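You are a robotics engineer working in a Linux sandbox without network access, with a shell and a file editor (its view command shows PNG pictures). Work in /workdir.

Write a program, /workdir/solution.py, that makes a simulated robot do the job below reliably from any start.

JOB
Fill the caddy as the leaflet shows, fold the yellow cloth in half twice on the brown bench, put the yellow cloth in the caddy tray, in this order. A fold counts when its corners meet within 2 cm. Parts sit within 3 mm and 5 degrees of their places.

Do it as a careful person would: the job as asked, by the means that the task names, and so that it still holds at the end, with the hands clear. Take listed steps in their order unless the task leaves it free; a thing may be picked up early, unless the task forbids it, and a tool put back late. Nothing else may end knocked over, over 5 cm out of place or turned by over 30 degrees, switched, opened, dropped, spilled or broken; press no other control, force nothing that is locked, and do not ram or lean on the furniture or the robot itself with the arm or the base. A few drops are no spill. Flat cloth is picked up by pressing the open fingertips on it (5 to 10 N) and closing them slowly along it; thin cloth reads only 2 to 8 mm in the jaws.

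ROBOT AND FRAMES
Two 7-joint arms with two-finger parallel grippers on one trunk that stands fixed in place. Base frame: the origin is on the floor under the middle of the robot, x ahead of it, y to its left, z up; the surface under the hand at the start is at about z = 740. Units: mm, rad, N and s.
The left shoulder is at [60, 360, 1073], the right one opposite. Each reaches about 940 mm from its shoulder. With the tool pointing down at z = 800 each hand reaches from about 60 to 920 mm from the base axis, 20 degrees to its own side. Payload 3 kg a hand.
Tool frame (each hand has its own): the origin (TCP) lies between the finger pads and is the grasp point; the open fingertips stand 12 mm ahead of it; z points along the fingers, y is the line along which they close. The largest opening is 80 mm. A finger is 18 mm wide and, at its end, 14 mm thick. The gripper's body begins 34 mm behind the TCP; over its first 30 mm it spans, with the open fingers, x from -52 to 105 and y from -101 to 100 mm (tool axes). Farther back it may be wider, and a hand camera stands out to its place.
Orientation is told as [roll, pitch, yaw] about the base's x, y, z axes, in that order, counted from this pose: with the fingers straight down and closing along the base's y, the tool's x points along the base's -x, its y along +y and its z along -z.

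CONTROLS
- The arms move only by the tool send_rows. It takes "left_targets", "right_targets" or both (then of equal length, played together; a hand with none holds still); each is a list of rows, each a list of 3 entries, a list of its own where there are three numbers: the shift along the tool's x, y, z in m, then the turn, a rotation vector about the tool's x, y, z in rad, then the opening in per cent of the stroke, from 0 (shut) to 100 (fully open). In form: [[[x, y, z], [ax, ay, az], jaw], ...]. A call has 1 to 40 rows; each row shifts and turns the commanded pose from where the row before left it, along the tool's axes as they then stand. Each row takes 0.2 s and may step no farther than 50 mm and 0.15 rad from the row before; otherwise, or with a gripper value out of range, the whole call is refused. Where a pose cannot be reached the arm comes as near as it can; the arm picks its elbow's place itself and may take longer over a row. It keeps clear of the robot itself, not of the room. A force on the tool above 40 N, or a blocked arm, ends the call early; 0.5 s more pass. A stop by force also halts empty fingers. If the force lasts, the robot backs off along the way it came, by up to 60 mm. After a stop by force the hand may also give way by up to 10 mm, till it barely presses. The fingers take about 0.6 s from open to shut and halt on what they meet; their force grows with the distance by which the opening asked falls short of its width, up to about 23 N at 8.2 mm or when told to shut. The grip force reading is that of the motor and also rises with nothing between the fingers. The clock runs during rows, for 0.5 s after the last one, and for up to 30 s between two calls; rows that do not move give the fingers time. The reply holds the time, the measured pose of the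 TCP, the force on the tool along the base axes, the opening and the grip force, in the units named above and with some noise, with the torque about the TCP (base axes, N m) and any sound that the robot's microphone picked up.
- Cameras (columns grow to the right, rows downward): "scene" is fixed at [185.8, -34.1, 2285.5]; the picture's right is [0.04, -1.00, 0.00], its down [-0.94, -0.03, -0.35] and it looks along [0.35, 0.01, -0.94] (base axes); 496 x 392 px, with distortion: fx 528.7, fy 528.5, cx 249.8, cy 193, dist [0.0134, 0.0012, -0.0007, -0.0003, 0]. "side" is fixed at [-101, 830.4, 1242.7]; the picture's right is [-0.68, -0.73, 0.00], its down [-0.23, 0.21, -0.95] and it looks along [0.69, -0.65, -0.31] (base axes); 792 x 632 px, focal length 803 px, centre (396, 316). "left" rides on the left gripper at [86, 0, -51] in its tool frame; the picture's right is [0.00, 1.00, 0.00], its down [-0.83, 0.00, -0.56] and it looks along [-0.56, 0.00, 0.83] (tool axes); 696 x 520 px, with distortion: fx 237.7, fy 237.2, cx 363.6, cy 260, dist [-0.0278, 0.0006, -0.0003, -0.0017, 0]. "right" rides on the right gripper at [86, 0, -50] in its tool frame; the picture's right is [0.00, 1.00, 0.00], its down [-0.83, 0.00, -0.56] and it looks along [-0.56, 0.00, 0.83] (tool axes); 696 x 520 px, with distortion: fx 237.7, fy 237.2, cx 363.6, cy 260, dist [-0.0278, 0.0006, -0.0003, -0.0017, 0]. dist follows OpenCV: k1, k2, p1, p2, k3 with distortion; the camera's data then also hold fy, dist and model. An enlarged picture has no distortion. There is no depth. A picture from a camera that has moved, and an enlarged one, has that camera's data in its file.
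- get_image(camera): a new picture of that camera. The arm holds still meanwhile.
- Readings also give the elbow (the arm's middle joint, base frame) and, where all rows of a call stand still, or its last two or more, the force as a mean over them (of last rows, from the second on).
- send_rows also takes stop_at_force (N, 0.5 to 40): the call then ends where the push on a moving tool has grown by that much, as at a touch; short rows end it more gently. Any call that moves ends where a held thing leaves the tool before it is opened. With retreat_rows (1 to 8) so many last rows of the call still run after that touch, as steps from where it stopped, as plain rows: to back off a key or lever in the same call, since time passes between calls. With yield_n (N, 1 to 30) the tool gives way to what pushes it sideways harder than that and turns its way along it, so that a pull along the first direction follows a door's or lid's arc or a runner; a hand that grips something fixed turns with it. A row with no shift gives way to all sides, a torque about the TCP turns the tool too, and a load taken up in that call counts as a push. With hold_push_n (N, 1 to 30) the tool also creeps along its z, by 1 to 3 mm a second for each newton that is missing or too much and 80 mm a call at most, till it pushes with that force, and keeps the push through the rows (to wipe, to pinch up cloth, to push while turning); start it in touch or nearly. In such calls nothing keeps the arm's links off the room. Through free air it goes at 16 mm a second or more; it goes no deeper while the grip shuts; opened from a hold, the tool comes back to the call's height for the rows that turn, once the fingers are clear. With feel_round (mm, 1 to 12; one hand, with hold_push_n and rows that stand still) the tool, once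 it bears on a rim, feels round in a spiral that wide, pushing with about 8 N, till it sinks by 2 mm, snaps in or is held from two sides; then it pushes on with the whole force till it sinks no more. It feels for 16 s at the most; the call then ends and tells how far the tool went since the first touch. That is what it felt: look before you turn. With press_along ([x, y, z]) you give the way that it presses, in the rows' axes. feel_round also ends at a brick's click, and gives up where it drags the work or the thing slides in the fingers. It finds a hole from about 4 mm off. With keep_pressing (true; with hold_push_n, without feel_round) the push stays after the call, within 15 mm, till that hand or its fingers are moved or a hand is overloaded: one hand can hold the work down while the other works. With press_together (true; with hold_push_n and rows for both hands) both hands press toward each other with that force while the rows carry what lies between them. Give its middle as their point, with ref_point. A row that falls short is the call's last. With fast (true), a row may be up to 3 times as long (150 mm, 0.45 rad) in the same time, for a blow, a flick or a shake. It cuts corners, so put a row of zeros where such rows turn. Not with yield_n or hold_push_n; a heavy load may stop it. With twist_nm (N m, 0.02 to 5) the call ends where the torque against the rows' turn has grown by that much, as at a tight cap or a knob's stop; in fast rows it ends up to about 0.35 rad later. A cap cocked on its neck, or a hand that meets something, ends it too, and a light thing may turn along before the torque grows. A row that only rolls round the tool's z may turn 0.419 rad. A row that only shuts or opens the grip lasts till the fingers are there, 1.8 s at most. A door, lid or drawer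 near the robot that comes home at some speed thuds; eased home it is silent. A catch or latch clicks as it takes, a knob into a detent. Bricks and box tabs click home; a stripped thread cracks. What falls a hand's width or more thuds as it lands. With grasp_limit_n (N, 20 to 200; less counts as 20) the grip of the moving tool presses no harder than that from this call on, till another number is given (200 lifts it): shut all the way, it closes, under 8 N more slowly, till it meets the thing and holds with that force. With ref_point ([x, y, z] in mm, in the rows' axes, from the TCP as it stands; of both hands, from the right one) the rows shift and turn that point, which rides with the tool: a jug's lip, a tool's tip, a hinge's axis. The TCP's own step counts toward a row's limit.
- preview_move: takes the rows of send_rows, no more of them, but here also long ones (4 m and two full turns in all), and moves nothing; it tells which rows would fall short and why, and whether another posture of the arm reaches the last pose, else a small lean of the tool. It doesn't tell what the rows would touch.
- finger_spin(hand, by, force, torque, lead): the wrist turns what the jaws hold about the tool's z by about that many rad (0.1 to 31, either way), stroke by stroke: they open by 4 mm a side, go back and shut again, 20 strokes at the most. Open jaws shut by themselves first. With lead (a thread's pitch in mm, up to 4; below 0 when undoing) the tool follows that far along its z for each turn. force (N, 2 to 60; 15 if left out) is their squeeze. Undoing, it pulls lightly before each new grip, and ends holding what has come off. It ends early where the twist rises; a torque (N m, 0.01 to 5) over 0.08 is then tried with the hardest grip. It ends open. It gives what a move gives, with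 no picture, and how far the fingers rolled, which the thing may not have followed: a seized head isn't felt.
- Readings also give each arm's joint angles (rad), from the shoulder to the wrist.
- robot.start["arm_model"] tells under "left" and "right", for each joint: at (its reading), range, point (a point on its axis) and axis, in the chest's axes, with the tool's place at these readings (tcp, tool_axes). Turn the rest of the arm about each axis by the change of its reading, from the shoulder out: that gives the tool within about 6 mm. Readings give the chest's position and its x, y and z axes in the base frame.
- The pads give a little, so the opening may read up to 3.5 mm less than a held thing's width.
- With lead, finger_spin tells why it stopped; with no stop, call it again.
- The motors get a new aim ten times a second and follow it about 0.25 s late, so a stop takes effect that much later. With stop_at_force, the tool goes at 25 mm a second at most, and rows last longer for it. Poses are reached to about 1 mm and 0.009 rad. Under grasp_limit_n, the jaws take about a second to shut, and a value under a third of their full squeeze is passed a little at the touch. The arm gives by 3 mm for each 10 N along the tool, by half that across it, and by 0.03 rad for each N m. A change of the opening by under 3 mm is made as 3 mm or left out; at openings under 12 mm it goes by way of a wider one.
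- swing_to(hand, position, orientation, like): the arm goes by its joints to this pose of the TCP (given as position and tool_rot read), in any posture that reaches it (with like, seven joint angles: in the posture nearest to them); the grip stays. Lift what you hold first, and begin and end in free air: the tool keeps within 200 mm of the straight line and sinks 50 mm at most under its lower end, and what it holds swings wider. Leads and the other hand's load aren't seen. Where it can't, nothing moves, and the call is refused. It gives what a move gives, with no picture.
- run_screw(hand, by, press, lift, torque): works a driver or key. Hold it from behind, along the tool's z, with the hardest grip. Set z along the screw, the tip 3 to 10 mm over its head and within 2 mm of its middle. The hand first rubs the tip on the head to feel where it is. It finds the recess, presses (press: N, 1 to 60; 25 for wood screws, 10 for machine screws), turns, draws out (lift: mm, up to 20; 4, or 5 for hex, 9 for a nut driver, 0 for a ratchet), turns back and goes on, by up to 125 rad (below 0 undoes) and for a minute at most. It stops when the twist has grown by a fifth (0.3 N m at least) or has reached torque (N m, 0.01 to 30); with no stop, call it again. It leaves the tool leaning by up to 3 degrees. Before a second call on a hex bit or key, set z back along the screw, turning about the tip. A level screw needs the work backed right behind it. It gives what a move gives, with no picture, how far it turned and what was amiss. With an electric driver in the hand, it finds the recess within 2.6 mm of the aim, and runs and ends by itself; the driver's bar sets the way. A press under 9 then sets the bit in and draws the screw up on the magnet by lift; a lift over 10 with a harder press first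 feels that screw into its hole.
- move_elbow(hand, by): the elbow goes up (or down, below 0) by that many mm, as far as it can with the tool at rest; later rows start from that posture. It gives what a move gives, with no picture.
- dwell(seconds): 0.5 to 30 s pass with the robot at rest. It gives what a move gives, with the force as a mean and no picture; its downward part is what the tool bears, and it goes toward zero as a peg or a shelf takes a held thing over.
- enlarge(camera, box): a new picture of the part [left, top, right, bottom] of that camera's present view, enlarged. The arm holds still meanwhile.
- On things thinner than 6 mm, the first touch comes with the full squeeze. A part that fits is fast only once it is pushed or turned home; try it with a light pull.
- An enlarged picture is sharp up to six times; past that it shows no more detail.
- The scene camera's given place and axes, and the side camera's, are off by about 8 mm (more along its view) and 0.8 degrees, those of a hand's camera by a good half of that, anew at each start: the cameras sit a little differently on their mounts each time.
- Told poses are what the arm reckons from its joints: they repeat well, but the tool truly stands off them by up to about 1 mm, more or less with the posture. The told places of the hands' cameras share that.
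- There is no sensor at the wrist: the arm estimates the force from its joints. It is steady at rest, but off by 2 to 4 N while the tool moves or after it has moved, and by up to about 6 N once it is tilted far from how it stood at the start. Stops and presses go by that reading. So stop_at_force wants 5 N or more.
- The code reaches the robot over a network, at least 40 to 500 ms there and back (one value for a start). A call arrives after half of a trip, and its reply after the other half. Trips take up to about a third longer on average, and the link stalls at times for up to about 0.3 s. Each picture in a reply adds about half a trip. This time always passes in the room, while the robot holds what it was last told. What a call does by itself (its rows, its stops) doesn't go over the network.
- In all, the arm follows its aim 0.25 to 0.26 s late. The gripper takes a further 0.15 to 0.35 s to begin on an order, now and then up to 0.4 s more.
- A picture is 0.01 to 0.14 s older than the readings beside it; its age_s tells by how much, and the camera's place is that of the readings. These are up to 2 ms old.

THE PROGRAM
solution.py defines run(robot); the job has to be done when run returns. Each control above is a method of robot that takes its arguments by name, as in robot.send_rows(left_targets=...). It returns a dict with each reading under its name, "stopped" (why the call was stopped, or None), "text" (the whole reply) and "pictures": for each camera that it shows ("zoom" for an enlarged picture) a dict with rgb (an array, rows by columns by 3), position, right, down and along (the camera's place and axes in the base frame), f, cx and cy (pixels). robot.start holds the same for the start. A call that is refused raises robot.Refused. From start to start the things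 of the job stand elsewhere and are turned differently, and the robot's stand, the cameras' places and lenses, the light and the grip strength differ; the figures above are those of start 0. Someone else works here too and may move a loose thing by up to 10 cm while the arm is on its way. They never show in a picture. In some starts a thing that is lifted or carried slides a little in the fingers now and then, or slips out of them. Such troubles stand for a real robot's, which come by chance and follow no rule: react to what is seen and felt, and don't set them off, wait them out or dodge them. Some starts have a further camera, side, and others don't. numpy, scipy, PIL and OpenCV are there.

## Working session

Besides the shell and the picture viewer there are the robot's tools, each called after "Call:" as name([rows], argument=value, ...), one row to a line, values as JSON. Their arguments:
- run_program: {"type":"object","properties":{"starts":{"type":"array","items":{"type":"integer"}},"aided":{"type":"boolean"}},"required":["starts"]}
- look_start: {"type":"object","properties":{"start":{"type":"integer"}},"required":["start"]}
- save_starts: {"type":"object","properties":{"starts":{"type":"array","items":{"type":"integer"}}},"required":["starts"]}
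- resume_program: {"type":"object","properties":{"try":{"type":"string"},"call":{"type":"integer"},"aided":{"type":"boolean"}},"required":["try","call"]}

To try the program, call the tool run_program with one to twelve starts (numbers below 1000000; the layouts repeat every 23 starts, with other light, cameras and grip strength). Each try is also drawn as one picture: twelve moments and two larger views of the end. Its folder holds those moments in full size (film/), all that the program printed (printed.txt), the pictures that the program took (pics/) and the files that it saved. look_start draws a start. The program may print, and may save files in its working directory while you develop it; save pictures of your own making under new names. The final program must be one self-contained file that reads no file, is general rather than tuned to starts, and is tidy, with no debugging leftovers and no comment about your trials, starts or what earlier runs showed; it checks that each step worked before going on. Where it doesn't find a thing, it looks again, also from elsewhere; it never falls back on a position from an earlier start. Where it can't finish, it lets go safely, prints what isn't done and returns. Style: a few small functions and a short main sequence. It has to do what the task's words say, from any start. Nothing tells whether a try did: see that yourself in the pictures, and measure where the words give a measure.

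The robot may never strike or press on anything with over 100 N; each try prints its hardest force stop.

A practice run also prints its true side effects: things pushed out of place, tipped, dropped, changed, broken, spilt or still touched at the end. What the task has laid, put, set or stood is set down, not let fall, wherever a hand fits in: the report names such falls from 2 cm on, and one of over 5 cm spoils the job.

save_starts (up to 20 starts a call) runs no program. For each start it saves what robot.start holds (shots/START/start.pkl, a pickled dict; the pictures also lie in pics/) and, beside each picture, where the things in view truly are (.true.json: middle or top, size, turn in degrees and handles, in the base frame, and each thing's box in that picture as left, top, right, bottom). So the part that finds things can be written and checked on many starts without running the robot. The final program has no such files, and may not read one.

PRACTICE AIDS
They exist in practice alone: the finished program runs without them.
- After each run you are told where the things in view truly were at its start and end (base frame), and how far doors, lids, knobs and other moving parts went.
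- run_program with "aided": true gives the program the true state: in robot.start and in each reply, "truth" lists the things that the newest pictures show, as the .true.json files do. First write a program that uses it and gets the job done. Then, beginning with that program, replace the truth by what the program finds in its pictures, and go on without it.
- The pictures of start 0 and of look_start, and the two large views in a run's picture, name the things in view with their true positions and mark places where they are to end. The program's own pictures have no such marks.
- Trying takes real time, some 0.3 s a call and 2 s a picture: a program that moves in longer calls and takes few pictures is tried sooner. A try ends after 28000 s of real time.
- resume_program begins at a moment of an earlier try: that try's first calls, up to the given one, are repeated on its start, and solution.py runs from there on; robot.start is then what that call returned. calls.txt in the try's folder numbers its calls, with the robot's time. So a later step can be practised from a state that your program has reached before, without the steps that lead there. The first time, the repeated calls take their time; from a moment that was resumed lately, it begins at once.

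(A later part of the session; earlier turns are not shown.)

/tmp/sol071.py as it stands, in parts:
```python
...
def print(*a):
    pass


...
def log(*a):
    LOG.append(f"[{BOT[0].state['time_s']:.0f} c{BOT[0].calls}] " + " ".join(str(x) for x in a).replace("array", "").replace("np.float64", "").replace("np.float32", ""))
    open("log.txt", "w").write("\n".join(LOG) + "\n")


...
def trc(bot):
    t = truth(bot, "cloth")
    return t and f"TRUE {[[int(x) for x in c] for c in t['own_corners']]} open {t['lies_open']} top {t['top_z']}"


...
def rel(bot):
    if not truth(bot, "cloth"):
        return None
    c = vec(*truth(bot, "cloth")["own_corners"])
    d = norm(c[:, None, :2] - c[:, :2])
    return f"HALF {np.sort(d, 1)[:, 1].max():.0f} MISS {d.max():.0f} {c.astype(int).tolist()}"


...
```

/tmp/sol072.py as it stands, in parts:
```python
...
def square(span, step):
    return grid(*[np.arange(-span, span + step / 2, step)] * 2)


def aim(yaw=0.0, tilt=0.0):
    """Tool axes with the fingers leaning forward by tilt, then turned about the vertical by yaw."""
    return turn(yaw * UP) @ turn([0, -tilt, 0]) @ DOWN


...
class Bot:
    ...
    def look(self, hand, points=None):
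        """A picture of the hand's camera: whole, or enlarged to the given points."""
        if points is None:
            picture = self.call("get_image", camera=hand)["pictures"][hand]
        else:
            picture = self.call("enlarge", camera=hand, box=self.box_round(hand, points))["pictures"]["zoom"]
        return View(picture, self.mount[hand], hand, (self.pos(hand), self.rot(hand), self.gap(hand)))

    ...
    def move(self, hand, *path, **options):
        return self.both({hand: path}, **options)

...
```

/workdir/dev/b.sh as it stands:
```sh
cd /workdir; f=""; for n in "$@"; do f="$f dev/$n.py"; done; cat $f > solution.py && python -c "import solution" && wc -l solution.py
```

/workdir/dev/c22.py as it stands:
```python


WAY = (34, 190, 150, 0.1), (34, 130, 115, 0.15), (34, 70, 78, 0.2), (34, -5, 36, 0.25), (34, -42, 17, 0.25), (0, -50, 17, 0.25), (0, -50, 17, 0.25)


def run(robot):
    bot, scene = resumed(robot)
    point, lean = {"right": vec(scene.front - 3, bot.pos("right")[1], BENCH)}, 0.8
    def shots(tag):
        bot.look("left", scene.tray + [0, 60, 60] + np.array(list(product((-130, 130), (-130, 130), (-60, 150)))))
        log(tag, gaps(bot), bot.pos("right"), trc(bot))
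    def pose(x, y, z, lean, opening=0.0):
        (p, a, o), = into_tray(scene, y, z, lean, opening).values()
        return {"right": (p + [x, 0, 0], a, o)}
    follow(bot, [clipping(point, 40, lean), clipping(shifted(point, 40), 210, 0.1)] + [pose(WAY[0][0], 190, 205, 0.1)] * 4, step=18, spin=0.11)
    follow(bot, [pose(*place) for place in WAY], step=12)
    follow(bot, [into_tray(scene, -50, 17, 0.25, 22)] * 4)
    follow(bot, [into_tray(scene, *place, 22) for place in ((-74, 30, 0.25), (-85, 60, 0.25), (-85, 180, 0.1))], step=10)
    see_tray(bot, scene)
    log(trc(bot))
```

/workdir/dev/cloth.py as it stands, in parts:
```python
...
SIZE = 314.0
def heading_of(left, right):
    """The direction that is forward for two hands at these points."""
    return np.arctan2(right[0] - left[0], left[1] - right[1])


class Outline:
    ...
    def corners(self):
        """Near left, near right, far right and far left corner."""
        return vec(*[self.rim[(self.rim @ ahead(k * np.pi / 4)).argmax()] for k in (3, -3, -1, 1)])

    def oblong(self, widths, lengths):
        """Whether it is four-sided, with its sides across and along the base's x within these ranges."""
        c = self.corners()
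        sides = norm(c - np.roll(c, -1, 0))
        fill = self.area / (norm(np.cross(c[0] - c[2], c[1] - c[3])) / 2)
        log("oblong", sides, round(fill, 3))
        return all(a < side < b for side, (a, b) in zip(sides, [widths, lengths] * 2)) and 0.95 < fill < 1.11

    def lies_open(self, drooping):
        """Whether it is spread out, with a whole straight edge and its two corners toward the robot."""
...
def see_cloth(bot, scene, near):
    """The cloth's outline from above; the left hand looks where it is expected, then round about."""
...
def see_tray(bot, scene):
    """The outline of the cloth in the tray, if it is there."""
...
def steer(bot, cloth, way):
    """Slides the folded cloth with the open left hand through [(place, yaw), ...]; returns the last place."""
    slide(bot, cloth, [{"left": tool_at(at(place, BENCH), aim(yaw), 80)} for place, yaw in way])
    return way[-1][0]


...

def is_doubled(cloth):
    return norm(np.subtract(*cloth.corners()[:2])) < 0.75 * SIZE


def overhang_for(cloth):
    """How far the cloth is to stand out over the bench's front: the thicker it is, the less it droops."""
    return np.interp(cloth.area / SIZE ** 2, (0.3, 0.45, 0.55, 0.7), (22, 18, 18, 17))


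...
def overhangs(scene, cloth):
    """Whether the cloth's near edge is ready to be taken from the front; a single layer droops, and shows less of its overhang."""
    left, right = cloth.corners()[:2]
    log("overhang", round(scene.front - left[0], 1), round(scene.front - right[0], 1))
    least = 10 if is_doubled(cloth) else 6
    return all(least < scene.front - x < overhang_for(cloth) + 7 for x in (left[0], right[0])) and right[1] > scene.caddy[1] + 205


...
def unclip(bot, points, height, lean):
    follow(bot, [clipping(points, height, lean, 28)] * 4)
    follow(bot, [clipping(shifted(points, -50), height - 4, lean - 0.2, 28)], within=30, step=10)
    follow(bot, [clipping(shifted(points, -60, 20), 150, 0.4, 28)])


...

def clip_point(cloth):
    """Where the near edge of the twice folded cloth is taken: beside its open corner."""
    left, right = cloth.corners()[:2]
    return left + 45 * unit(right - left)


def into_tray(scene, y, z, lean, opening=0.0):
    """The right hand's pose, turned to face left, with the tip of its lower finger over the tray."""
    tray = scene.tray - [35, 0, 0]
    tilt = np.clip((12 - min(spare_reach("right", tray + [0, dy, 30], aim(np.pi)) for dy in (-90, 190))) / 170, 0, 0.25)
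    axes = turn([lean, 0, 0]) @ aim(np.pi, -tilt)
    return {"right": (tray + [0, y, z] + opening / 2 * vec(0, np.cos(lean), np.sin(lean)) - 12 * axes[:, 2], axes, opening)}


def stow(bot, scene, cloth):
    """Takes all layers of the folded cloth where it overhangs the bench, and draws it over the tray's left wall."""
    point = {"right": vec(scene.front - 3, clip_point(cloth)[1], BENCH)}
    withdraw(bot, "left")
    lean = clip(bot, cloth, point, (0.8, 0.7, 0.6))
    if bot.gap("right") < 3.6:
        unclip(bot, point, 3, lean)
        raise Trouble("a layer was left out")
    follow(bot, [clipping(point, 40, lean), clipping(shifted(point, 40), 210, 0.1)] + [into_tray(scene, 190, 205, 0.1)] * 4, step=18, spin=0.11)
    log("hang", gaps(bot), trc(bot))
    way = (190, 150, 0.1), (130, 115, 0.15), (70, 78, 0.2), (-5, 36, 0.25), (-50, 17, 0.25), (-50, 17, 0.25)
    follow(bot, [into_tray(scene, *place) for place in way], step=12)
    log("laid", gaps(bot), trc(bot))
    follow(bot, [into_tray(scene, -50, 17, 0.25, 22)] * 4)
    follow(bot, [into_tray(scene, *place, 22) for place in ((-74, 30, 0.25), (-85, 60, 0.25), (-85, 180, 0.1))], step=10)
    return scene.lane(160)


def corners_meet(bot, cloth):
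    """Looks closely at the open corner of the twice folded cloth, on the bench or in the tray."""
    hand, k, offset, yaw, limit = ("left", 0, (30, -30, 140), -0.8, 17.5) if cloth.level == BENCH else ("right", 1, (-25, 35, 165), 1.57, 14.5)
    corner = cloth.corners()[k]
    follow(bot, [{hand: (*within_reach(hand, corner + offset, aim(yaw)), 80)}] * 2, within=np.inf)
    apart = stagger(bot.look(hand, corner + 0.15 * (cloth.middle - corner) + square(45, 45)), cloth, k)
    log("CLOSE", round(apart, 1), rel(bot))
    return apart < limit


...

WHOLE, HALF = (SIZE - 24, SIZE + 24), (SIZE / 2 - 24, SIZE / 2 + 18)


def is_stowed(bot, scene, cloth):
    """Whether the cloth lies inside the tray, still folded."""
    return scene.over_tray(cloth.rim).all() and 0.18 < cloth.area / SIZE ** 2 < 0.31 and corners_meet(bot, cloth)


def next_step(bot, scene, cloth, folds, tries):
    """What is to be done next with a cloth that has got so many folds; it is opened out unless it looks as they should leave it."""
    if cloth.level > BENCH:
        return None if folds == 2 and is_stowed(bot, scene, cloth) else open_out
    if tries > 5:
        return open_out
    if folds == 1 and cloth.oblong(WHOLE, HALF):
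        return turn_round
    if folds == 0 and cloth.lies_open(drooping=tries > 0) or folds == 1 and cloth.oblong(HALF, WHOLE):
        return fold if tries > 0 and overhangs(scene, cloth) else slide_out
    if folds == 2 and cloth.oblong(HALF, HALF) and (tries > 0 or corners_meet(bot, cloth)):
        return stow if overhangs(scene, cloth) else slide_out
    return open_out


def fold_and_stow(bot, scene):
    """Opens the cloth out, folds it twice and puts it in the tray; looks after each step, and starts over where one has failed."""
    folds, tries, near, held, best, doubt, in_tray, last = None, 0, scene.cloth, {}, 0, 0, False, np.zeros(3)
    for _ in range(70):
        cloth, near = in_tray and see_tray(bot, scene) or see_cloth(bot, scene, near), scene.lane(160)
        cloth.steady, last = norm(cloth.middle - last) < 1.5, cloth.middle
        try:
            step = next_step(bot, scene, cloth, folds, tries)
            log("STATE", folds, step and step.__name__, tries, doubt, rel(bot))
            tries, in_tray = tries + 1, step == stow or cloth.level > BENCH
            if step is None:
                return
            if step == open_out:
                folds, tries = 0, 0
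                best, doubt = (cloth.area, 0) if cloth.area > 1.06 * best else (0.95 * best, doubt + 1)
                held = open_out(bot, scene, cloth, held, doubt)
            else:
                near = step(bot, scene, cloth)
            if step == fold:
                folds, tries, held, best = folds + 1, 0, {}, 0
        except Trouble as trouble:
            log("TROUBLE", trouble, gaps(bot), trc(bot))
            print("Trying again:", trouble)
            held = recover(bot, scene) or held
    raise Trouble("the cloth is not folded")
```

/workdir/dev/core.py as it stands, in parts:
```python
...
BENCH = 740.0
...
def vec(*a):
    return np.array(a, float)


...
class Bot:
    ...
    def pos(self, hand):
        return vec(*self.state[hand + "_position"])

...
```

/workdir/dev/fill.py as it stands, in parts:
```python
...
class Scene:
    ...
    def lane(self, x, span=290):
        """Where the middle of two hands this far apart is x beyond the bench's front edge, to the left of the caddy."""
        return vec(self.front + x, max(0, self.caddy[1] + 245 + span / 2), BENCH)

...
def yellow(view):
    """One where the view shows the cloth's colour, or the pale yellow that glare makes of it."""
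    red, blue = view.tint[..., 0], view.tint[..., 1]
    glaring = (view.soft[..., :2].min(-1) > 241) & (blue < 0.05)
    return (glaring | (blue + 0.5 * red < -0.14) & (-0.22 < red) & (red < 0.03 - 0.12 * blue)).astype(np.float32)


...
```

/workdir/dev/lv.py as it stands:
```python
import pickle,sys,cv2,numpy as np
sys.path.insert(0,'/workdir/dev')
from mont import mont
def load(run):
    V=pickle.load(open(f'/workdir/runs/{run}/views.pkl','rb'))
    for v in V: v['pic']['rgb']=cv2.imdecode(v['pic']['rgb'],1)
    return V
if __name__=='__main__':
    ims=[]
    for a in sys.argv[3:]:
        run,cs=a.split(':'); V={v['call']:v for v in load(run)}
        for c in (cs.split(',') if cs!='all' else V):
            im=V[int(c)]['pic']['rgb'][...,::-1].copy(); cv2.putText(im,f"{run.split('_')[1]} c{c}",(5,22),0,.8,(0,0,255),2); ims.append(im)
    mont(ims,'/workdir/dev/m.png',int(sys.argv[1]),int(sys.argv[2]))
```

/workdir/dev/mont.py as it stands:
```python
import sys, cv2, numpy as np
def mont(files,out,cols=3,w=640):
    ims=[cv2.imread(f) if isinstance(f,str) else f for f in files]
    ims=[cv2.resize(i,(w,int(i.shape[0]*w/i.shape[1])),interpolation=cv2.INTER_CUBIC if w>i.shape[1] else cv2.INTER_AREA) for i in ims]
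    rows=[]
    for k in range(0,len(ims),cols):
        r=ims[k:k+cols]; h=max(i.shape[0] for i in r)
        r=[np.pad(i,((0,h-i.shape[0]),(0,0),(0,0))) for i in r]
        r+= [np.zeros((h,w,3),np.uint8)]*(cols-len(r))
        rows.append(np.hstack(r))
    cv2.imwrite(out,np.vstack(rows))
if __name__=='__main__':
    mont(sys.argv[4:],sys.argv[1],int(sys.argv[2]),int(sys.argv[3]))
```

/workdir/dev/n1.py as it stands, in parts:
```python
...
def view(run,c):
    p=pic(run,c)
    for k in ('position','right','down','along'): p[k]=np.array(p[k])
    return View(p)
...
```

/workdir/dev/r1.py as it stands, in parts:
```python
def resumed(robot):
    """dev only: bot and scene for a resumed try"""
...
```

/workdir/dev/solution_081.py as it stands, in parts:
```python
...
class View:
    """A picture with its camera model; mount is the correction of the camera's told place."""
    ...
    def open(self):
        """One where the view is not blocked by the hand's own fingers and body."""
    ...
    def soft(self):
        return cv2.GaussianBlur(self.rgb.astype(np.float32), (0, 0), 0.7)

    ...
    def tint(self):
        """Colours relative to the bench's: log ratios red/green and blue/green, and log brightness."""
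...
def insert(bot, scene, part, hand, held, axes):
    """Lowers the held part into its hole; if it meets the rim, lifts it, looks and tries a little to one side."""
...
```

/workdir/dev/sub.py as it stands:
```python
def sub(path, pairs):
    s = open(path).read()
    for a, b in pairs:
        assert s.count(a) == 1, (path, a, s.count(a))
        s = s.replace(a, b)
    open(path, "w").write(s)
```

View /workdir/dev/m.png

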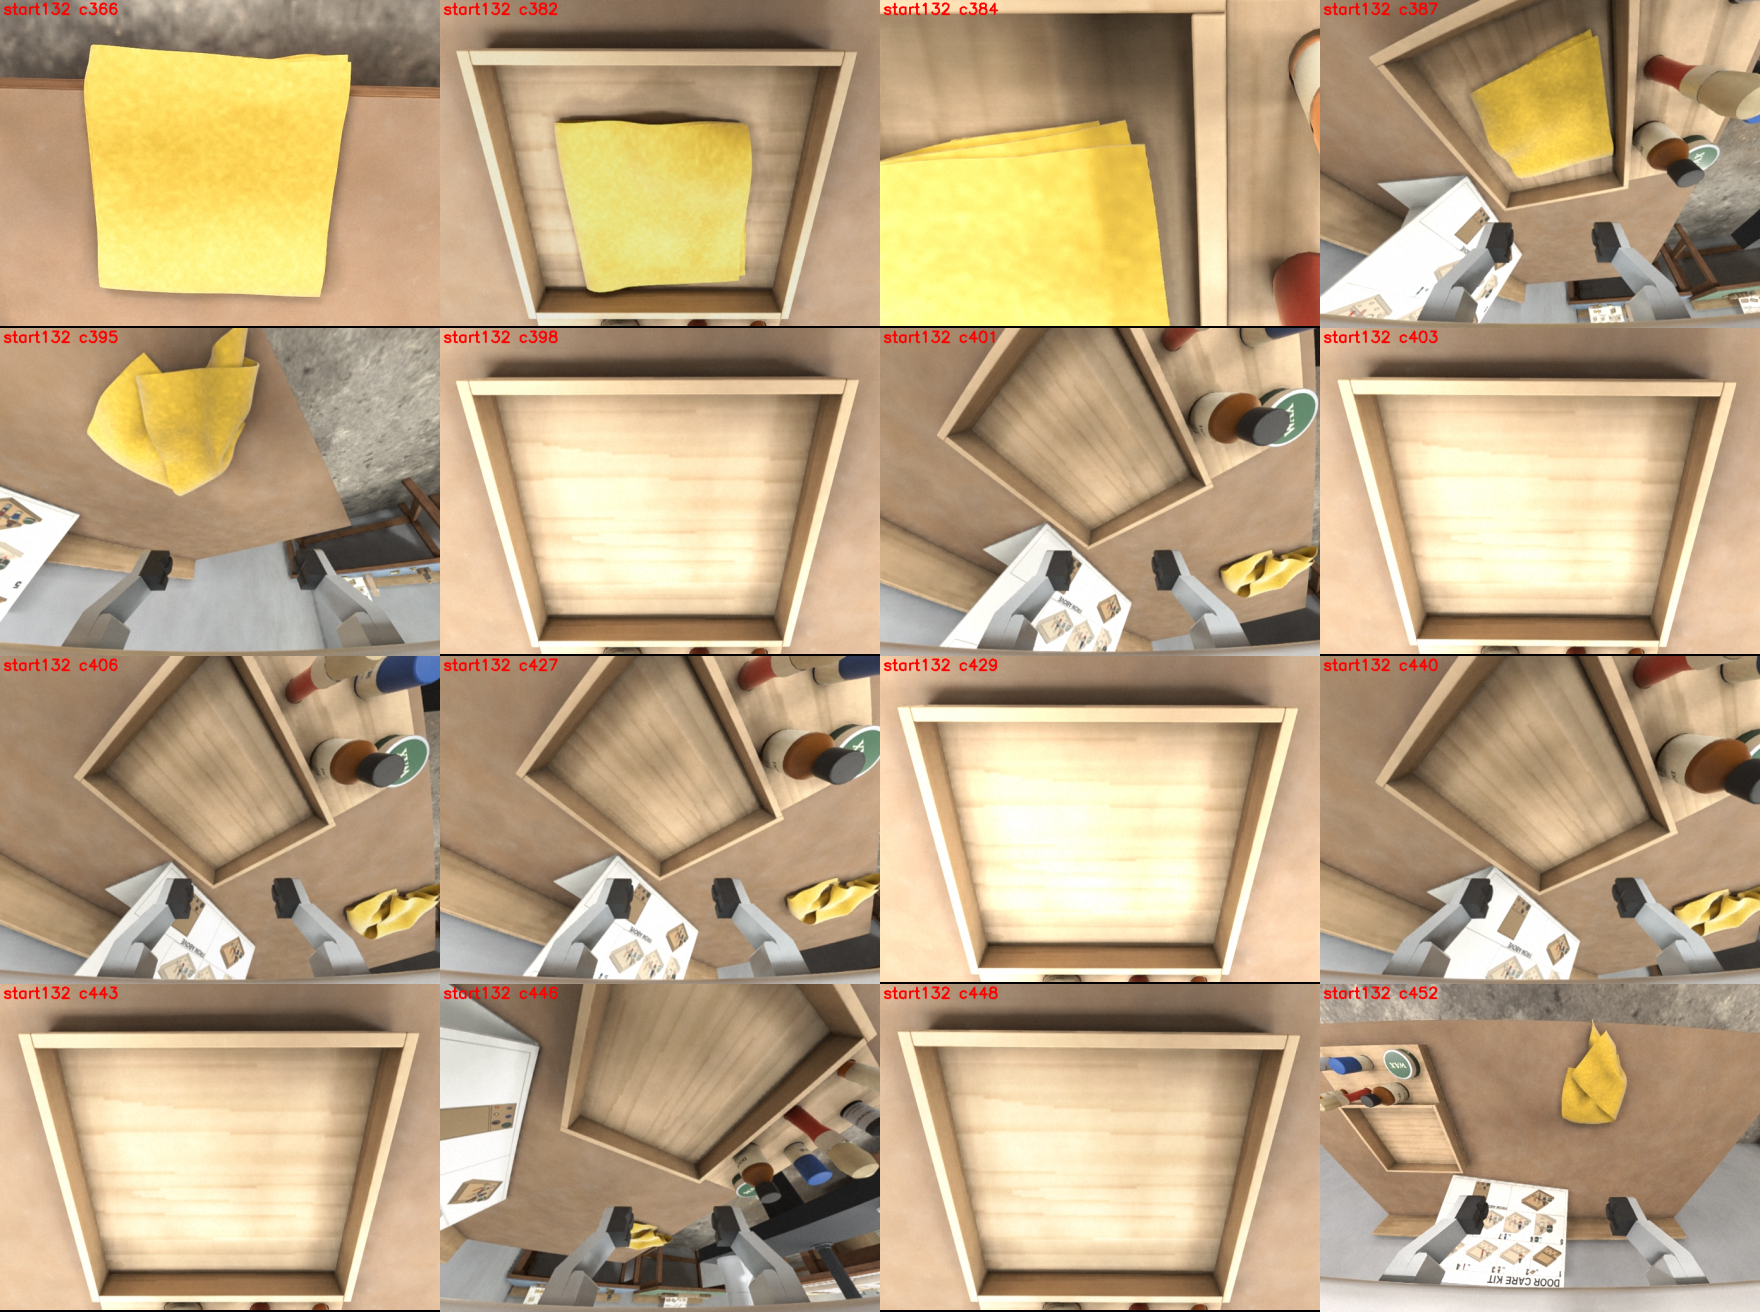

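```bash
cd /workdir; cp dev/solution_081.py /tmp/sol081.py; cat > dev/v2.py <<'E'
import sys,glob,cv2,os,json,numpy as np
sys.path.insert(0,'/tmp'); sys.path.insert(0,'/workdir/dev')
from sol081 import *
from builtins import print
rows=[]
for r in sorted(glob.glob('runs/072_*')+glob.glob('runs/081_*')):
    for f in sorted(glob.glob(r+'/pics/*.json')):
        p=json.load(open(f))
        if 'position' not in p or not ('zoom' in f or 'left' in f or 'right' in f): continue
        for k in ('position','right','down','along'): p[k]=np.array(p[k])
        p['rgb']=cv2.imread(f[:-4]+'png')[...,::-1].copy()
        v=View(p)
        red, blue = v.tint[..., 0], v.tint[..., 1]
        plain = (blue + 0.5 * red < -0.14) & (-0.22 < red) & (red < 0.03 - 0.12 * blue)
        either = plain | (v.soft[..., :2].min(-1) > 241) & (blue < 0.05)
        patches = cv2.connectedComponents(either.astype(np.uint8))[1]
        n=np.bincount(patches.ravel()); m=np.bincount(patches.ravel(), plain.ravel())
        for k in range(1,len(n)):
            if n[k]>3000 and m[k]/n[k]<0.9: rows.append((round(m[k]/n[k],2),r[5:],os.path.basename(f)[:-5],int(n[k]),round(float(np.median(blue[patches==k])),2)))
rows.sort()
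for x in rows: print(*x)
E
time python dev/v2.py > /tmp/v2.txt; wc -l /tmp/v2.txt; awk '{printf "%s | ", $0; if (NR%3==0) print ""}' /tmp/v2.txt | sed 's/_start/ /g' | head -70
```

```text
172 /tmp/v2.txt
0.0 072 115 325_zoom 3826 0.04 | 0.0 072 116 106_zoom 3348 0.01 | 0.0 072 116 106_zoom 4979 0.02 | 
0.0 072 116 106_zoom 6785 0.02 | 0.0 072 116 131_zoom 3118 -0.01 | 0.0 072 116 131_zoom 16493 -0.01 | 
0.0 072 117 017_right 4145 0.0 | 0.0 072 117 126_zoom 3008 -0.01 | 0.0 072 117 126_zoom 3460 0.0 | 
0.0 072 117 126_zoom 3917 -0.01 | 0.0 072 117 126_zoom 6918 -0.01 | 0.0 072 118 225_zoom 5095 0.01 | 
0.0 072 118 302_left 3726 0.01 | 0.0 072 118 323_left 5349 0.01 | 0.0 072 118 357_left 4526 0.01 | 
0.0 072 118 410_left 3248 0.0 | 0.0 072 119 058_zoom 4412 0.03 | 0.0 072 119 082_zoom 6390 0.04 | 
0.0 072 119 223_zoom 3209 0.02 | 0.0 072 119 245_zoom 3236 0.03 | 0.0 072 120 000_right 3190 0.02 | 
0.0 072 120 047_right 3551 0.03 | 0.0 072 120 104_zoom 5666 0.04 | 0.0 072 120 175_right 3020 0.01 | 
0.0 072 120 175_right 3494 0.02 | 0.0 072 120 182_right 3654 0.04 | 0.0 072 120 182_right 3783 0.04 | 
0.0 072 120 314_left 4019 0.02 | 0.0 072 120 379_left 4210 0.01 | 0.0 072 120 478_left 3023 0.03 | 
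0.0 072 120 501_zoom 31000 -0.01 | 0.0 072 121 103_zoom 15996 0.03 | 0.0 072 122 118_zoom 3197 0.04 | 
0.0 072 122 119_right 8981 0.02 | 0.0 072 122 163_right 3241 0.03 | 0.0 072 122 163_right 4604 0.03 | 
0.0 072 122 249_zoom 4328 0.03 | 0.0 072 123 281_left 3753 0.02 | 0.0 072 123 309_left 3119 0.02 | 
0.0 072 123 354_left 4392 0.02 | 0.0 072 123 375_left 4265 0.01 | 0.0 072 123 393_left 3872 0.02 | 
0.0 072 123 449_left 3092 0.02 | 0.0 072 123 469_left 4072 0.01 | 0.0 072 123 488_left 3813 0.02 | 
0.0 072 123 531_left 4436 0.01 | 0.0 072 123 591_left 3280 0.02 | 0.0 072 123 629_left 4011 0.02 | 
0.0 072 123 656_left 3332 0.02 | 0.0 072 123 763_left 4479 0.02 | 0.0 072 123 793_left 3802 0.02 | 
0.0 072 123 826_left 4594 0.02 | 0.0 072 124 056_zoom 5347 0.01 | 0.0 072 124 056_zoom 9912 0.0 | 
0.0 072 124 058_right 3818 0.01 | 0.0 072 124 058_right 6902 0.01 | 0.0 072 124 103_zoom 8831 0.03 | 
0.0 072 124 215_right 3019 -0.0 | 0.0 072 124 230_zoom 9848 0.01 | 0.0 072 125 158_zoom 4397 -0.0 | 
0.0 072 125 158_zoom 10139 0.0 | 0.0 072 125 204_zoom 3616 0.01 | 0.0 072 125 342_zoom 3020 0.02 | 
0.0 072 126 182_zoom 4403 0.02 | 0.0 072 126 278_zoom 5922 0.03 | 0.0 081 127 168_left 4518 0.01 | 
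0.0 081 127 323_zoom 18647 0.02 | 0.0 081 127 364_left 3142 0.01 | 0.0 081 127 396_zoom 4600 0.01 | 
0.0 081 127 516_left 4791 0.0 | 0.0 081 127 517_zoom 3296 0.02 | 0.0 081 127 539_left 3519 -0.0 | 
0.0 081 127 540_zoom 12243 0.02 | 0.0 081 127 564_left 4783 0.0 | 0.0 081 127 630_zoom 3322 0.02 | 
0.0 081 128 061_zoom 10987 0.02 | 0.0 081 128 155_zoom 3525 0.03 | 0.0 081 128 257_zoom 4800 0.03 | 
0.0 081 129 081_zoom 12824 0.02 | 0.0 081 129 106_zoom 9848 0.0 | 0.0 081 129 106_zoom 11201 -0.01 | 
0.0 081 129 504_zoom 3564 0.02 | 0.0 081 130 037_zoom 4846 0.03 | 0.0 081 130 037_zoom 7048 0.02 | 
0.0 081 130 037_zoom 11155 0.02 | 0.0 081 131 345_left 3676 0.03 | 0.0 081 132 072_zoom 3094 -0.01 | 
0.0 081 132 331_zoom 3772 0.03 | 0.0 081 132 398_zoom 3084 0.03 | 0.0 081 132 398_zoom 35835 0.02 | 
0.0 081 132 403_zoom 36721 0.01 | 0.0 081 132 408_zoom 46357 -0.0 | 0.0 081 132 413_zoom 3277 0.03 | 
0.0 081 132 413_zoom 36190 0.02 | 0.0 081 132 419_zoom 3044 0.02 | 0.0 081 132 419_zoom 21634 0.03 | 
0.0 081 132 424_zoom 46254 -0.0 | 0.0 081 132 429_zoom 3268 -0.01 | 0.0 081 132 429_zoom 49481 -0.01 | 
0.0 081 132 443_zoom 3915 0.02 | 0.0 081 132 443_zoom 25344 0.03 | 0.0 081 132 448_zoom 6951 0.03 | 
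0.0 081 132 448_zoom 11484 0.03 | 0.0 081 132 536_zoom 4807 0.03 | 0.0 081 132 580_zoom 4015 0.04 | 
0.0 081 132 588_zoom 4891 0.02 | 0.0 081 133 011_right 5127 -0.0 | 0.0 081 133 062_zoom 7355 0.04 | 
0.0 081 133 087_zoom 4053 -0.0 | 0.0 081 133 087_zoom 16160 -0.0 | 0.0 081 133 111_zoom 4267 0.01 | 
0.0 081 133 363_zoom 3513 -0.02 | 0.0 081 133 363_zoom 9131 -0.02 | 0.0 081 135 061_zoom 3211 0.02 | 
0.0 081 135 108_zoom 12481 0.03 | 0.0 081 135 175_zoom 5423 0.01 | 0.0 081 136 416_zoom 3245 0.02 | 
0.0 081 137 082_zoom 3945 0.04 | 0.0 081 138 060_zoom 4091 0.01 | 0.0 081 138 060_zoom 4660 0.03 | 
0.0 081 138 060_zoom 7014 0.02 | 0.52 072 123 438_zoom 71940 -0.36 | 0.58 072 119 027_zoom 13713 -0.26 | 
0.63 072 120 082_zoom 4487 -0.2 | 0.64 081 135 131_zoom 3630 -0.16 | 0.7 072 123 574_zoom 154473 -0.51 | 
0.71 081 128 099_zoom 22282 -0.2 | 0.72 081 127 323_zoom 3048 -0.29 | 0.75 072 120 036_zoom 5688 -0.19 | 
0.75 072 123 630_zoom 81946 -0.41 | 0.78 072 123 834_left 14202 -0.52 | 0.78 072 124 138_zoom 20767 -0.23 | 
0.78 081 128 177_zoom 24896 -0.47 | 0.79 081 128 164_left 7296 -0.34 | 0.81 072 117 120_zoom 4910 -0.31 | 
0.81 072 122 064_zoom 3994 -0.12 | 0.82 072 120 052_zoom 8426 -0.19 | 0.82 072 123 566_zoom 79878 -0.53 | 
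0.82 081 127 388_zoom 25521 -0.34 | 0.83 072 124 096_zoom 4147 -0.35 | 0.83 081 129 072_zoom 22953 -0.2 | 
0.83 081 136 096_zoom 5409 -0.36 | 0.84 072 122 064_zoom 33848 -0.15 | 0.84 072 123 355_zoom 76041 -0.43 | 
0.84 081 127 220_zoom 9399 -0.29 | 0.85 072 119 300_left 43116 -0.28 | 0.85 081 129 052_zoom 7696 -0.25 | 
0.85 081 129 074_zoom 14030 -0.18 | 0.86 072 119 027_zoom 3340 -0.49 | 0.86 072 119 076_zoom 5409 -0.28 | 
0.86 072 122 067_zoom 9979 -0.19 | 0.86 072 122 136_zoom 10742 -0.23 | 0.86 072 122 902_left 38411 -0.15 | 
0.86 081 128 295_left 46697 -0.43 | 0.86 081 129 028_zoom 10496 -0.51 | 0.87 072 122 366_left 39209 -0.18 | 
0.87 072 124 048_zoom 26987 -0.29 | 0.87 072 124 208_right 3608 -0.23 | 0.88 072 117 075_zoom 12578 -0.28 | 
0.88 072 122 895_left 37829 -0.15 | 0.88 072 123 693_zoom 91112 -0.49 | 0.88 072 123 714_left 34784 -0.51 | 
0.88 081 129 026_zoom 12505 -0.42 | 0.88 081 133 143_right 6761 -0.36 | 0.89 072 119 049_zoom 29565 -0.32 | 
0.89 072 120 049_zoom 25913 -0.3 | 0.89 072 122 074_right 7038 -0.43 | 0.89 072 123 013_left 16360 -0.45 | 
0.89 081 127 390_zoom 5348 -0.51 | 0.89 081 135 399_zoom 85846 -0.5 | 0.9 072 123 868_zoom 157962 -0.53 | 
0.9 081 136 267_zoom 7665 -0.32 | 
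real	2m28.449s
user	2m19.307s
sys	0m4.719s
```

```bash
cd /workdir; cat > /tmp/p.py <<'E'
import sys; sys.path.insert(0,'/workdir/dev')
from sub import sub
sub('/workdir/dev/fill.py', [
('''or the pale yellow that glare makes of it."""''','''or the pale yellow that glare makes of a part of it."""'''),
('''    glaring = (view.soft[..., :2].min(-1) > 241) & (blue < 0.05)
    return (glaring | (blue + 0.5 * red < -0.14) & (-0.22 < red) & (red < 0.03 - 0.12 * blue)).astype(np.float32)
''','''    plain = (blue + 0.5 * red < -0.14) & (-0.22 < red) & (red < 0.03 - 0.12 * blue)
    glaring = (view.soft[..., :2].min(-1) > 241) & (blue < 0.05)
    patches = cv2.connectedComponents((plain | glaring).astype(np.uint8))[1]
    mostly_plain = np.bincount(patches.ravel(), plain.ravel()) > 0.25 * np.bincount(patches.ravel())
    return (plain | mostly_plain[patches]).astype(np.float32)
''')])
s=open('/workdir/dev/c22.py').read()
a=s.index('WAY ='); b=s.index('\n',a)
s=s[:a]+'WAY = (0, 190, 150, 0.1), (0, 130, 115, 0.15), (0, 70, 78, 0.2), (0, -5, 36, 0.25), (0, -50, 17, 0.25), (0, -50, 17, 0.25)'+s[b:]
s=s.replace("    see_tray(bot, scene)\n","""    for off, yaw, tilt in (((30, -80, 120), 1.57, 0), ((20, -110, 100), 1.57, 0.3)):
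        bot.move("right", (scene.tray + off, aim(yaw, tilt), 80), (None, None, None))
        bot.look("right", scene.tray + [0, -70, 0] + square(90, 90) * [1, 0.5, 1])
""")
open('/workdir/dev/c22.py','w').write(s)
E
python /tmp/p.py; sh dev/b.sh core items fill cloth r1 m2 c22 dbg
```

```text
2048 solution.py
```

Call:
resume_program(try="072_start120", call=442, aided=true)

```text
start 120: the program ran to its end; ended at 1007 s after 10 calls; force stops 0; side effects: none; picture: runs/082_start120/film.png
truly, at the start (base frame, mm): door oil bottle middle [827.0, 321.0, 790.0], turned 24.0 degrees; round wax brush middle [752.0, 149.0, 800.0], turned -89.0 degrees; touch-up pen middle [706.0, 103.0, 796.0], turned -119.0 degrees; small wax tin middle [887.0, 171.0, 761.0], turned 95.0 degrees; filler stick middle [674.0, -3.0, 779.0], turned 170.0 degrees; lock graphite puffer middle [660.0, 357.0, 788.0], turned -116.0 degrees; yellow cloth middle [824.0, -109.0, 764.0], its own corners [[766.0, -104.0, 743.0], [788.0, -231.0, 741.0], [801.0, -137.0, 808.0], [848.0, 11.0, 741.0]], 21% lying open; brown bench top [871.0, -150.0, 740.0], turned -90.0 degrees; caddy tray top [790.0, -470.0, 748.0], turned -90.0 degrees; plywood caddy middle [730.0, -470.0, 762.0], turned -90.0 degrees
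truly, at the end (base frame, mm): door oil bottle middle [654.0, -430.0, 798.0], turned -43.0 degrees; round wax brush middle [655.0, -511.0, 808.0], turned 139.0 degrees; touch-up pen middle [655.0, -573.0, 804.0], turned -74.0 degrees; small wax tin middle [595.0, -385.0, 769.0], turned 22.0 degrees; filler stick middle [592.0, -475.0, 787.0], turned 137.0 degrees; lock graphite puffer middle [592.0, -556.0, 796.0], turned -147.0 degrees; yellow cloth middle [771.0, -476.0, 756.0], its own corners [[711.0, -557.0, 752.0], [711.0, -557.0, 751.0], [712.0, -554.0, 749.0], [709.0, -551.0, 755.0]], 25% lying open; brown bench top [871.0, -150.0, 740.0], turned -90.0 degrees; caddy tray top [790.0, -470.0, 748.0], turned -90.0 degrees; plywood caddy middle [730.0, -470.0, 762.0], turned -90.0 degrees
```

```bash
cd /workdir; cat runs/082_start120/log.txt | cut -c1-220; python dev/lv.py 2 800 082_start120:all
```

```text
[1006 c10] TRUE [[711, -557, 752], [711, -557, 751], [712, -554, 749], [709, -551, 755]] open 0.25 top 776.0
[1006 c10] real 79
```

View /workdir/dev/m.png

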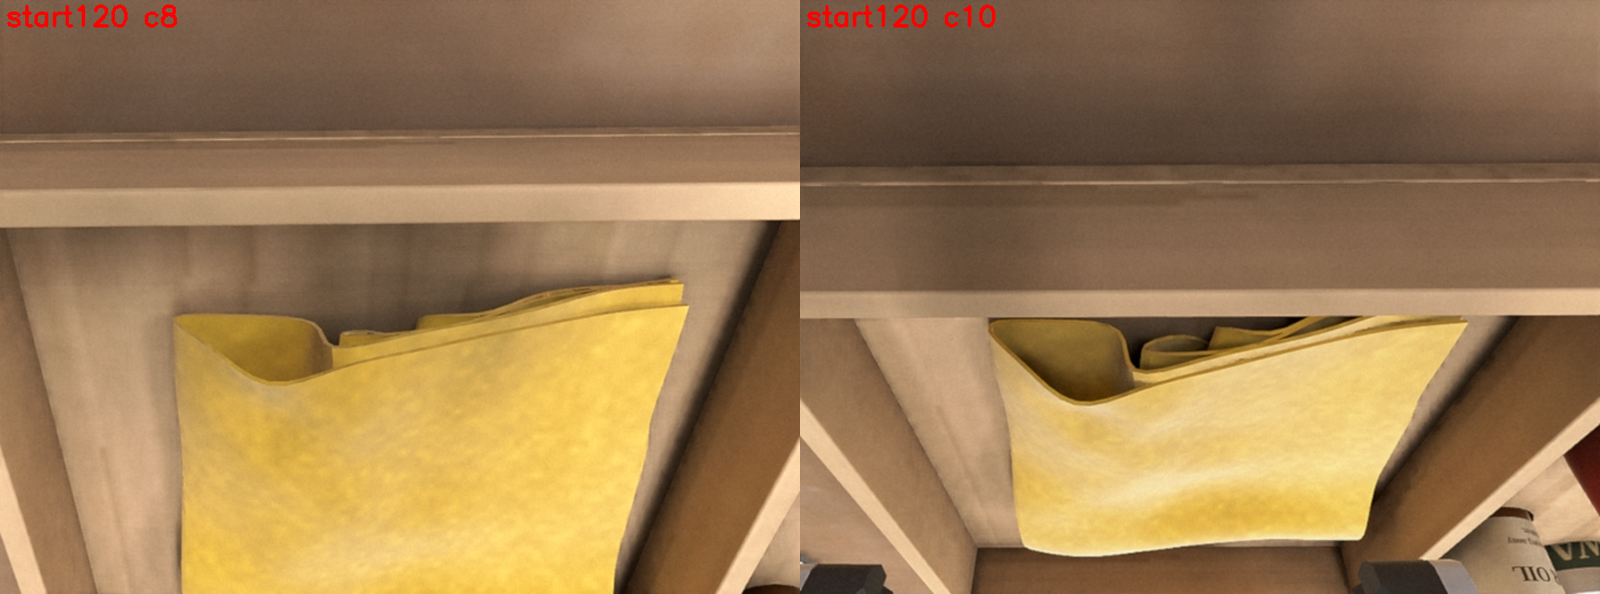

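```bash
cd /workdir; cp dev/cloth.py dev/cloth_082.py; cat > /tmp/p.py <<'E'
import sys; sys.path.insert(0,'/workdir/dev')
from sub import sub
s=open('/workdir/dev/cloth.py').read()
a=s.index('def clip_point'); b=s.index('def into_tray')
open('/workdir/dev/cloth.py','w').write(s[:a]+s[b:])
sub('/workdir/dev/cloth.py', [
('''def is_doubled(cloth):''','''def turn_about(bot, scene, cloth):
    """Turns the twice folded cloth till its last crease overhangs the bench's front; returns where it then lies."""
    heading, square_on = heading_of(*cloth.corners()[:2]) + np.pi / 4, -3 * np.pi / 4 - 0.05
    return steer(bot, cloth, [(cloth.middle, heading), (scene.lane(130, 200), heading), (scene.lane(130, 200), square_on),
                              (scene.lane(SIZE / 4 - overhang_for(cloth), 137), square_on)])


def is_doubled(cloth):'''),
('tray = scene.tray - [35, 0, 0]','tray = scene.tray - [10, 0, 0]'),
('''Takes all layers of the folded cloth where it overhangs the bench, and draws it over the tray's left wall.''',
 '''Takes the folded cloth by the crease that overhangs the bench, and draws it over the tray's left wall with its loose ends trailing.'''),
('clip_point(cloth)[1], BENCH)','cloth.corners()[:2, 1].mean(), BENCH)'),
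('("right", 1, (-25, 35, 165), 1.57, 14.5)','("right", 3, (-46, 25, 165), np.pi, 14.5)'),
('''def next_step(bot, scene, cloth, folds, tries):
    """What is to be done next with a cloth that has got so many folds; it is opened out unless it looks as they should leave it."""
    if cloth.level > BENCH:
        return None if folds == 2 and is_stowed(bot, scene, cloth) else open_out
    if tries > 5:
        return open_out
    if folds == 1 and cloth.oblong(WHOLE, HALF):
        return turn_round
    if folds == 0 and cloth.lies_open(drooping=tries > 0) or folds == 1 and cloth.oblong(HALF, WHOLE):
        return fold if tries > 0 and overhangs(scene, cloth) else slide_out
    if folds == 2 and cloth.oblong(HALF, HALF) and (tries > 0 or corners_meet(bot, cloth)):
        return stow if overhangs(scene, cloth) else slide_out
    return open_out
''','''def next_step(bot, scene, cloth, stage, tries):
    """What is to be done next with a cloth at this stage; it is opened out unless it looks as it then should."""
    if cloth.level > BENCH:
        return None if stage == TURNED and is_stowed(bot, scene, cloth) else open_out
    if tries > 5:
        return open_out
    if stage == DOUBLED and cloth.oblong(WHOLE, HALF):
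        return turn_round
    if stage == OPENED and cloth.lies_open(drooping=tries > 0) or stage == DOUBLED and cloth.oblong(HALF, WHOLE):
        return fold if tries > 0 and overhangs(scene, cloth) else slide_out
    if stage == QUARTERED and cloth.oblong(HALF, HALF) and corners_meet(bot, cloth):
        return turn_about
    if stage == TURNED and cloth.oblong(HALF, HALF):
        return stow if overhangs(scene, cloth) else slide_out
    return open_out
'''),
('''WHOLE, HALF = (SIZE - 24, SIZE + 24), (SIZE / 2 - 24, SIZE / 2 + 18)
''','''WHOLE, HALF = (SIZE - 24, SIZE + 24), (SIZE / 2 - 24, SIZE / 2 + 18)
HEAPED, OPENED, DOUBLED, QUARTERED, TURNED = range(5)
'''),
('folds, tries, near, held, best, doubt, in_tray, last = None, 0,','stage, tries, near, held, best, doubt, in_tray, last = HEAPED, 0,'),
('next_step(bot, scene, cloth, folds, tries)\n            log("STATE", folds,','next_step(bot, scene, cloth, stage, tries)\n            log("STATE", stage,'),
('folds, tries = 0, 0','stage, tries = OPENED, 0'),
('''            if step == fold:
                folds, tries, held, best = folds + 1, 0, {}, 0''','''            if step in (fold, turn_about):
                stage, tries, held, best = stage + 1, 0, {}, 0'''),
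])
E
python /tmp/p.py; grep -n "OPENED\|HEAPED\|DOUBLED\|QUARTERED\|TURNED" dev/core.py dev/items.py dev/fill.py; cat > dev/c23.py <<'E'


def run(robot):
    bot, scene = resumed(robot)
    point, lean = {"right": vec(scene.front - 3, bot.pos("right")[1], BENCH)}, 0.8
    unclip(bot, point, 3, lean)
    cloth = see_cloth(bot, scene, scene.lane(60))
    log("before", rel(bot))
    near = turn_about(bot, scene, cloth)
    for tries in range(3):
        cloth = see_cloth(bot, scene, near)
        step = next_step(bot, scene, cloth, TURNED, tries)
        log(step.__name__, rel(bot))
        if step == open_out:
            return
        near = step(bot, scene, cloth)
        if step == stow:
            break
    log(is_stowed(bot, scene, see_tray(bot, scene)), trc(bot))
    bot.move("right", (scene.tray + [0, -80, 170], aim(1.57), 80), (scene.tray + [0, -80, 120], aim(1.57), 80), (None, None, None))
    bot.look("right", scene.tray + [0, -70, 0] + square(90, 90) * [1, 0.5, 1])
    bot.move("right", (scene.tray + [0, 0, 200], aim(1.57), 80), (scene.tray + [-10, 80, 140], aim(-1.57), 80), (None, None, None))
    bot.look("right", scene.tray + [0, 70, 0] + square(90, 90) * [1, 0.5, 1])
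E
sh dev/b.sh core items fill cloth r1 m2 c23 dbg
```

```text
2053 solution.py
```

Call:
resume_program(try="072_start120", call=442, aided=true)

```text
start 120: the program ran to its end; ended at 1072 s after 35 calls; force stops 0; side effects: none; picture: runs/083_start120/film.png
truly, at the start (base frame, mm): door oil bottle middle [827.0, 321.0, 790.0], turned 24.0 degrees; round wax brush middle [752.0, 149.0, 800.0], turned -89.0 degrees; touch-up pen middle [706.0, 103.0, 796.0], turned -119.0 degrees; small wax tin middle [887.0, 171.0, 761.0], turned 95.0 degrees; filler stick middle [674.0, -3.0, 779.0], turned 170.0 degrees; lock graphite puffer middle [660.0, 357.0, 788.0], turned -116.0 degrees; yellow cloth middle [824.0, -109.0, 764.0], its own corners [[766.0, -104.0, 743.0], [788.0, -231.0, 741.0], [801.0, -137.0, 808.0], [848.0, 11.0, 741.0]], 21% lying open; brown bench top [871.0, -150.0, 740.0], turned -90.0 degrees; caddy tray top [790.0, -470.0, 748.0], turned -90.0 degrees; plywood caddy middle [730.0, -470.0, 762.0], turned -90.0 degrees
truly, at the end (base frame, mm): door oil bottle middle [654.0, -430.0, 798.0], turned -43.0 degrees; round wax brush middle [655.0, -511.0, 808.0], turned 139.0 degrees; touch-up pen middle [655.0, -573.0, 804.0], turned -74.0 degrees; small wax tin middle [595.0, -385.0, 769.0], turned 22.0 degrees; filler stick middle [592.0, -475.0, 787.0], turned 137.0 degrees; lock graphite puffer middle [592.0, -556.0, 796.0], turned -147.0 degrees; yellow cloth middle [789.0, -470.0, 752.0], its own corners [[861.0, -393.0, 751.0], [863.0, -396.0, 749.0], [869.0, -405.0, 749.0], [857.0, -394.0, 754.0]], 26% lying open; brown bench top [871.0, -150.0, 740.0], turned -90.0 degrees; caddy tray top [790.0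, -470.0, 748.0], turned -90.0 degrees; plywood caddy middle [730.0, -470.0, 762.0], turned -90.0 degrees; leaflet middle [1071.0, -111.0, 873.0], turned -81.0 degrees
IndexError: index 4 is out of bounds for axis 0 with size 4
```

```bash
cd /workdir; cat runs/083_start120/log.txt | cut -c1-220; python dev/lv.py 4 460 083_start120:all
```

```text
[990 c6] UNWIND right [-2.17  0.92  1.98  2.35 -0.84  1.37  0.25]
[995 c7] UNWOUND right [-0.41 -0.28  0.    2.41 -0.    1.02 -0.41]
[999 c10] SEEN 0.26 True TRUE [[496, 76, 738], [501, 79, 739], [504, 78, 738], [499, 76, 745]] open 0.28 top 757.0
[999 c10] before HALF 3 MISS 8 [[496, 76, 738], [501, 79, 739], [504, 78, 738], [499, 76, 745]]
[1003 c12] still 1.0 603
[1022 c16] slid TRUE [[656, -78, 743], [651, -81, 743], [649, -80, 741], [652, -78, 746]] open 0.27 top 762.0
[1027 c19] SEEN 0.25 True TRUE [[656, -78, 743], [651, -81, 743], [649, -80, 741], [652, -78, 746]] open 0.27 top 762.0
[1027 c19] oblong [153.97 156.3  154.89 156.88] 1.038
[1027 c19] overhang 16.7 22.2
[1027 c19] stow HALF 4 MISS 7 [[656, -78, 743], [651, -81, 743], [649, -80, 741], [652, -78, 746]]
[1037 c22] still 1.0 586
[1046 c26] posture right [ 0.    0.85  0.76  2.15 -2.18  0.98  0.81] [336.9, -302.2, 1237.0] [1.01 0.07 3.24]
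[1046 c26] clipped 0.8 [80.1, 6.6] [([517. ,  10.9])] TRUE [[652, -77, 743], [646, -79, 743], [645, -78, 741], [647, -75, 746]] open 0.26 top 775.0
[1054 c27] hang [80.1, 4.8] TRUE [[851, -287, 804], [850, -291, 806], [860, -303, 814], [848, -275, 812]] open 0.08 top 969.0
[1061 c28] laid [80.1, 4.8] TRUE [[861, -393, 751], [862, -396, 749], [869, -406, 749], [856, -394, 754]] open 0.22 top 791.0
[1069 c32] TRAY 0.258 [86.9  83.52] HALF 11 MISS 16 [[861, -393, 751], [863, -396, 749], [869, -405, 749], [857, -394, 754]]
[1072 c34] Traceback (most recent call last):
  File "solution.py", line 2048, in run
    _run(robot)
    ~~~~^^^^^^^
  File "solution.py", line 1967, in run
    log(is_stowed(bot, scene, see_tray(bot, scene)), trc(bot))
        ~~~~~~~~~^^^^^^^^^^^^^^^^^^^^^^^^^^^^^^^^^^
  File "solution.py", line 1890, in is_stowed
    return scene.over_tray(cloth.rim).all() and 0.18 < cloth.area / SIZE ** 2 < 0.31 and corners_meet(bot, cloth)
                                                                                         ~~~~~~~~~~~~^^^^^^^^^^^^
  File "solution.py", line 1868, in corners_meet
    apart = stagger(bot.look(hand, corner + 0.15 * (cloth.middle - corner) + square(45, 45)), cloth, k)
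  File "solution.py", line 1391, in stagger
    ways = unit(corners[[k - 1, k + 1]] - corners[k])
                ~~~~~~~^^^^^^^^^^^^^^^^
IndexError: index 4 is out of bounds for axis 0 with size 4

[1072 c34] real 178
```

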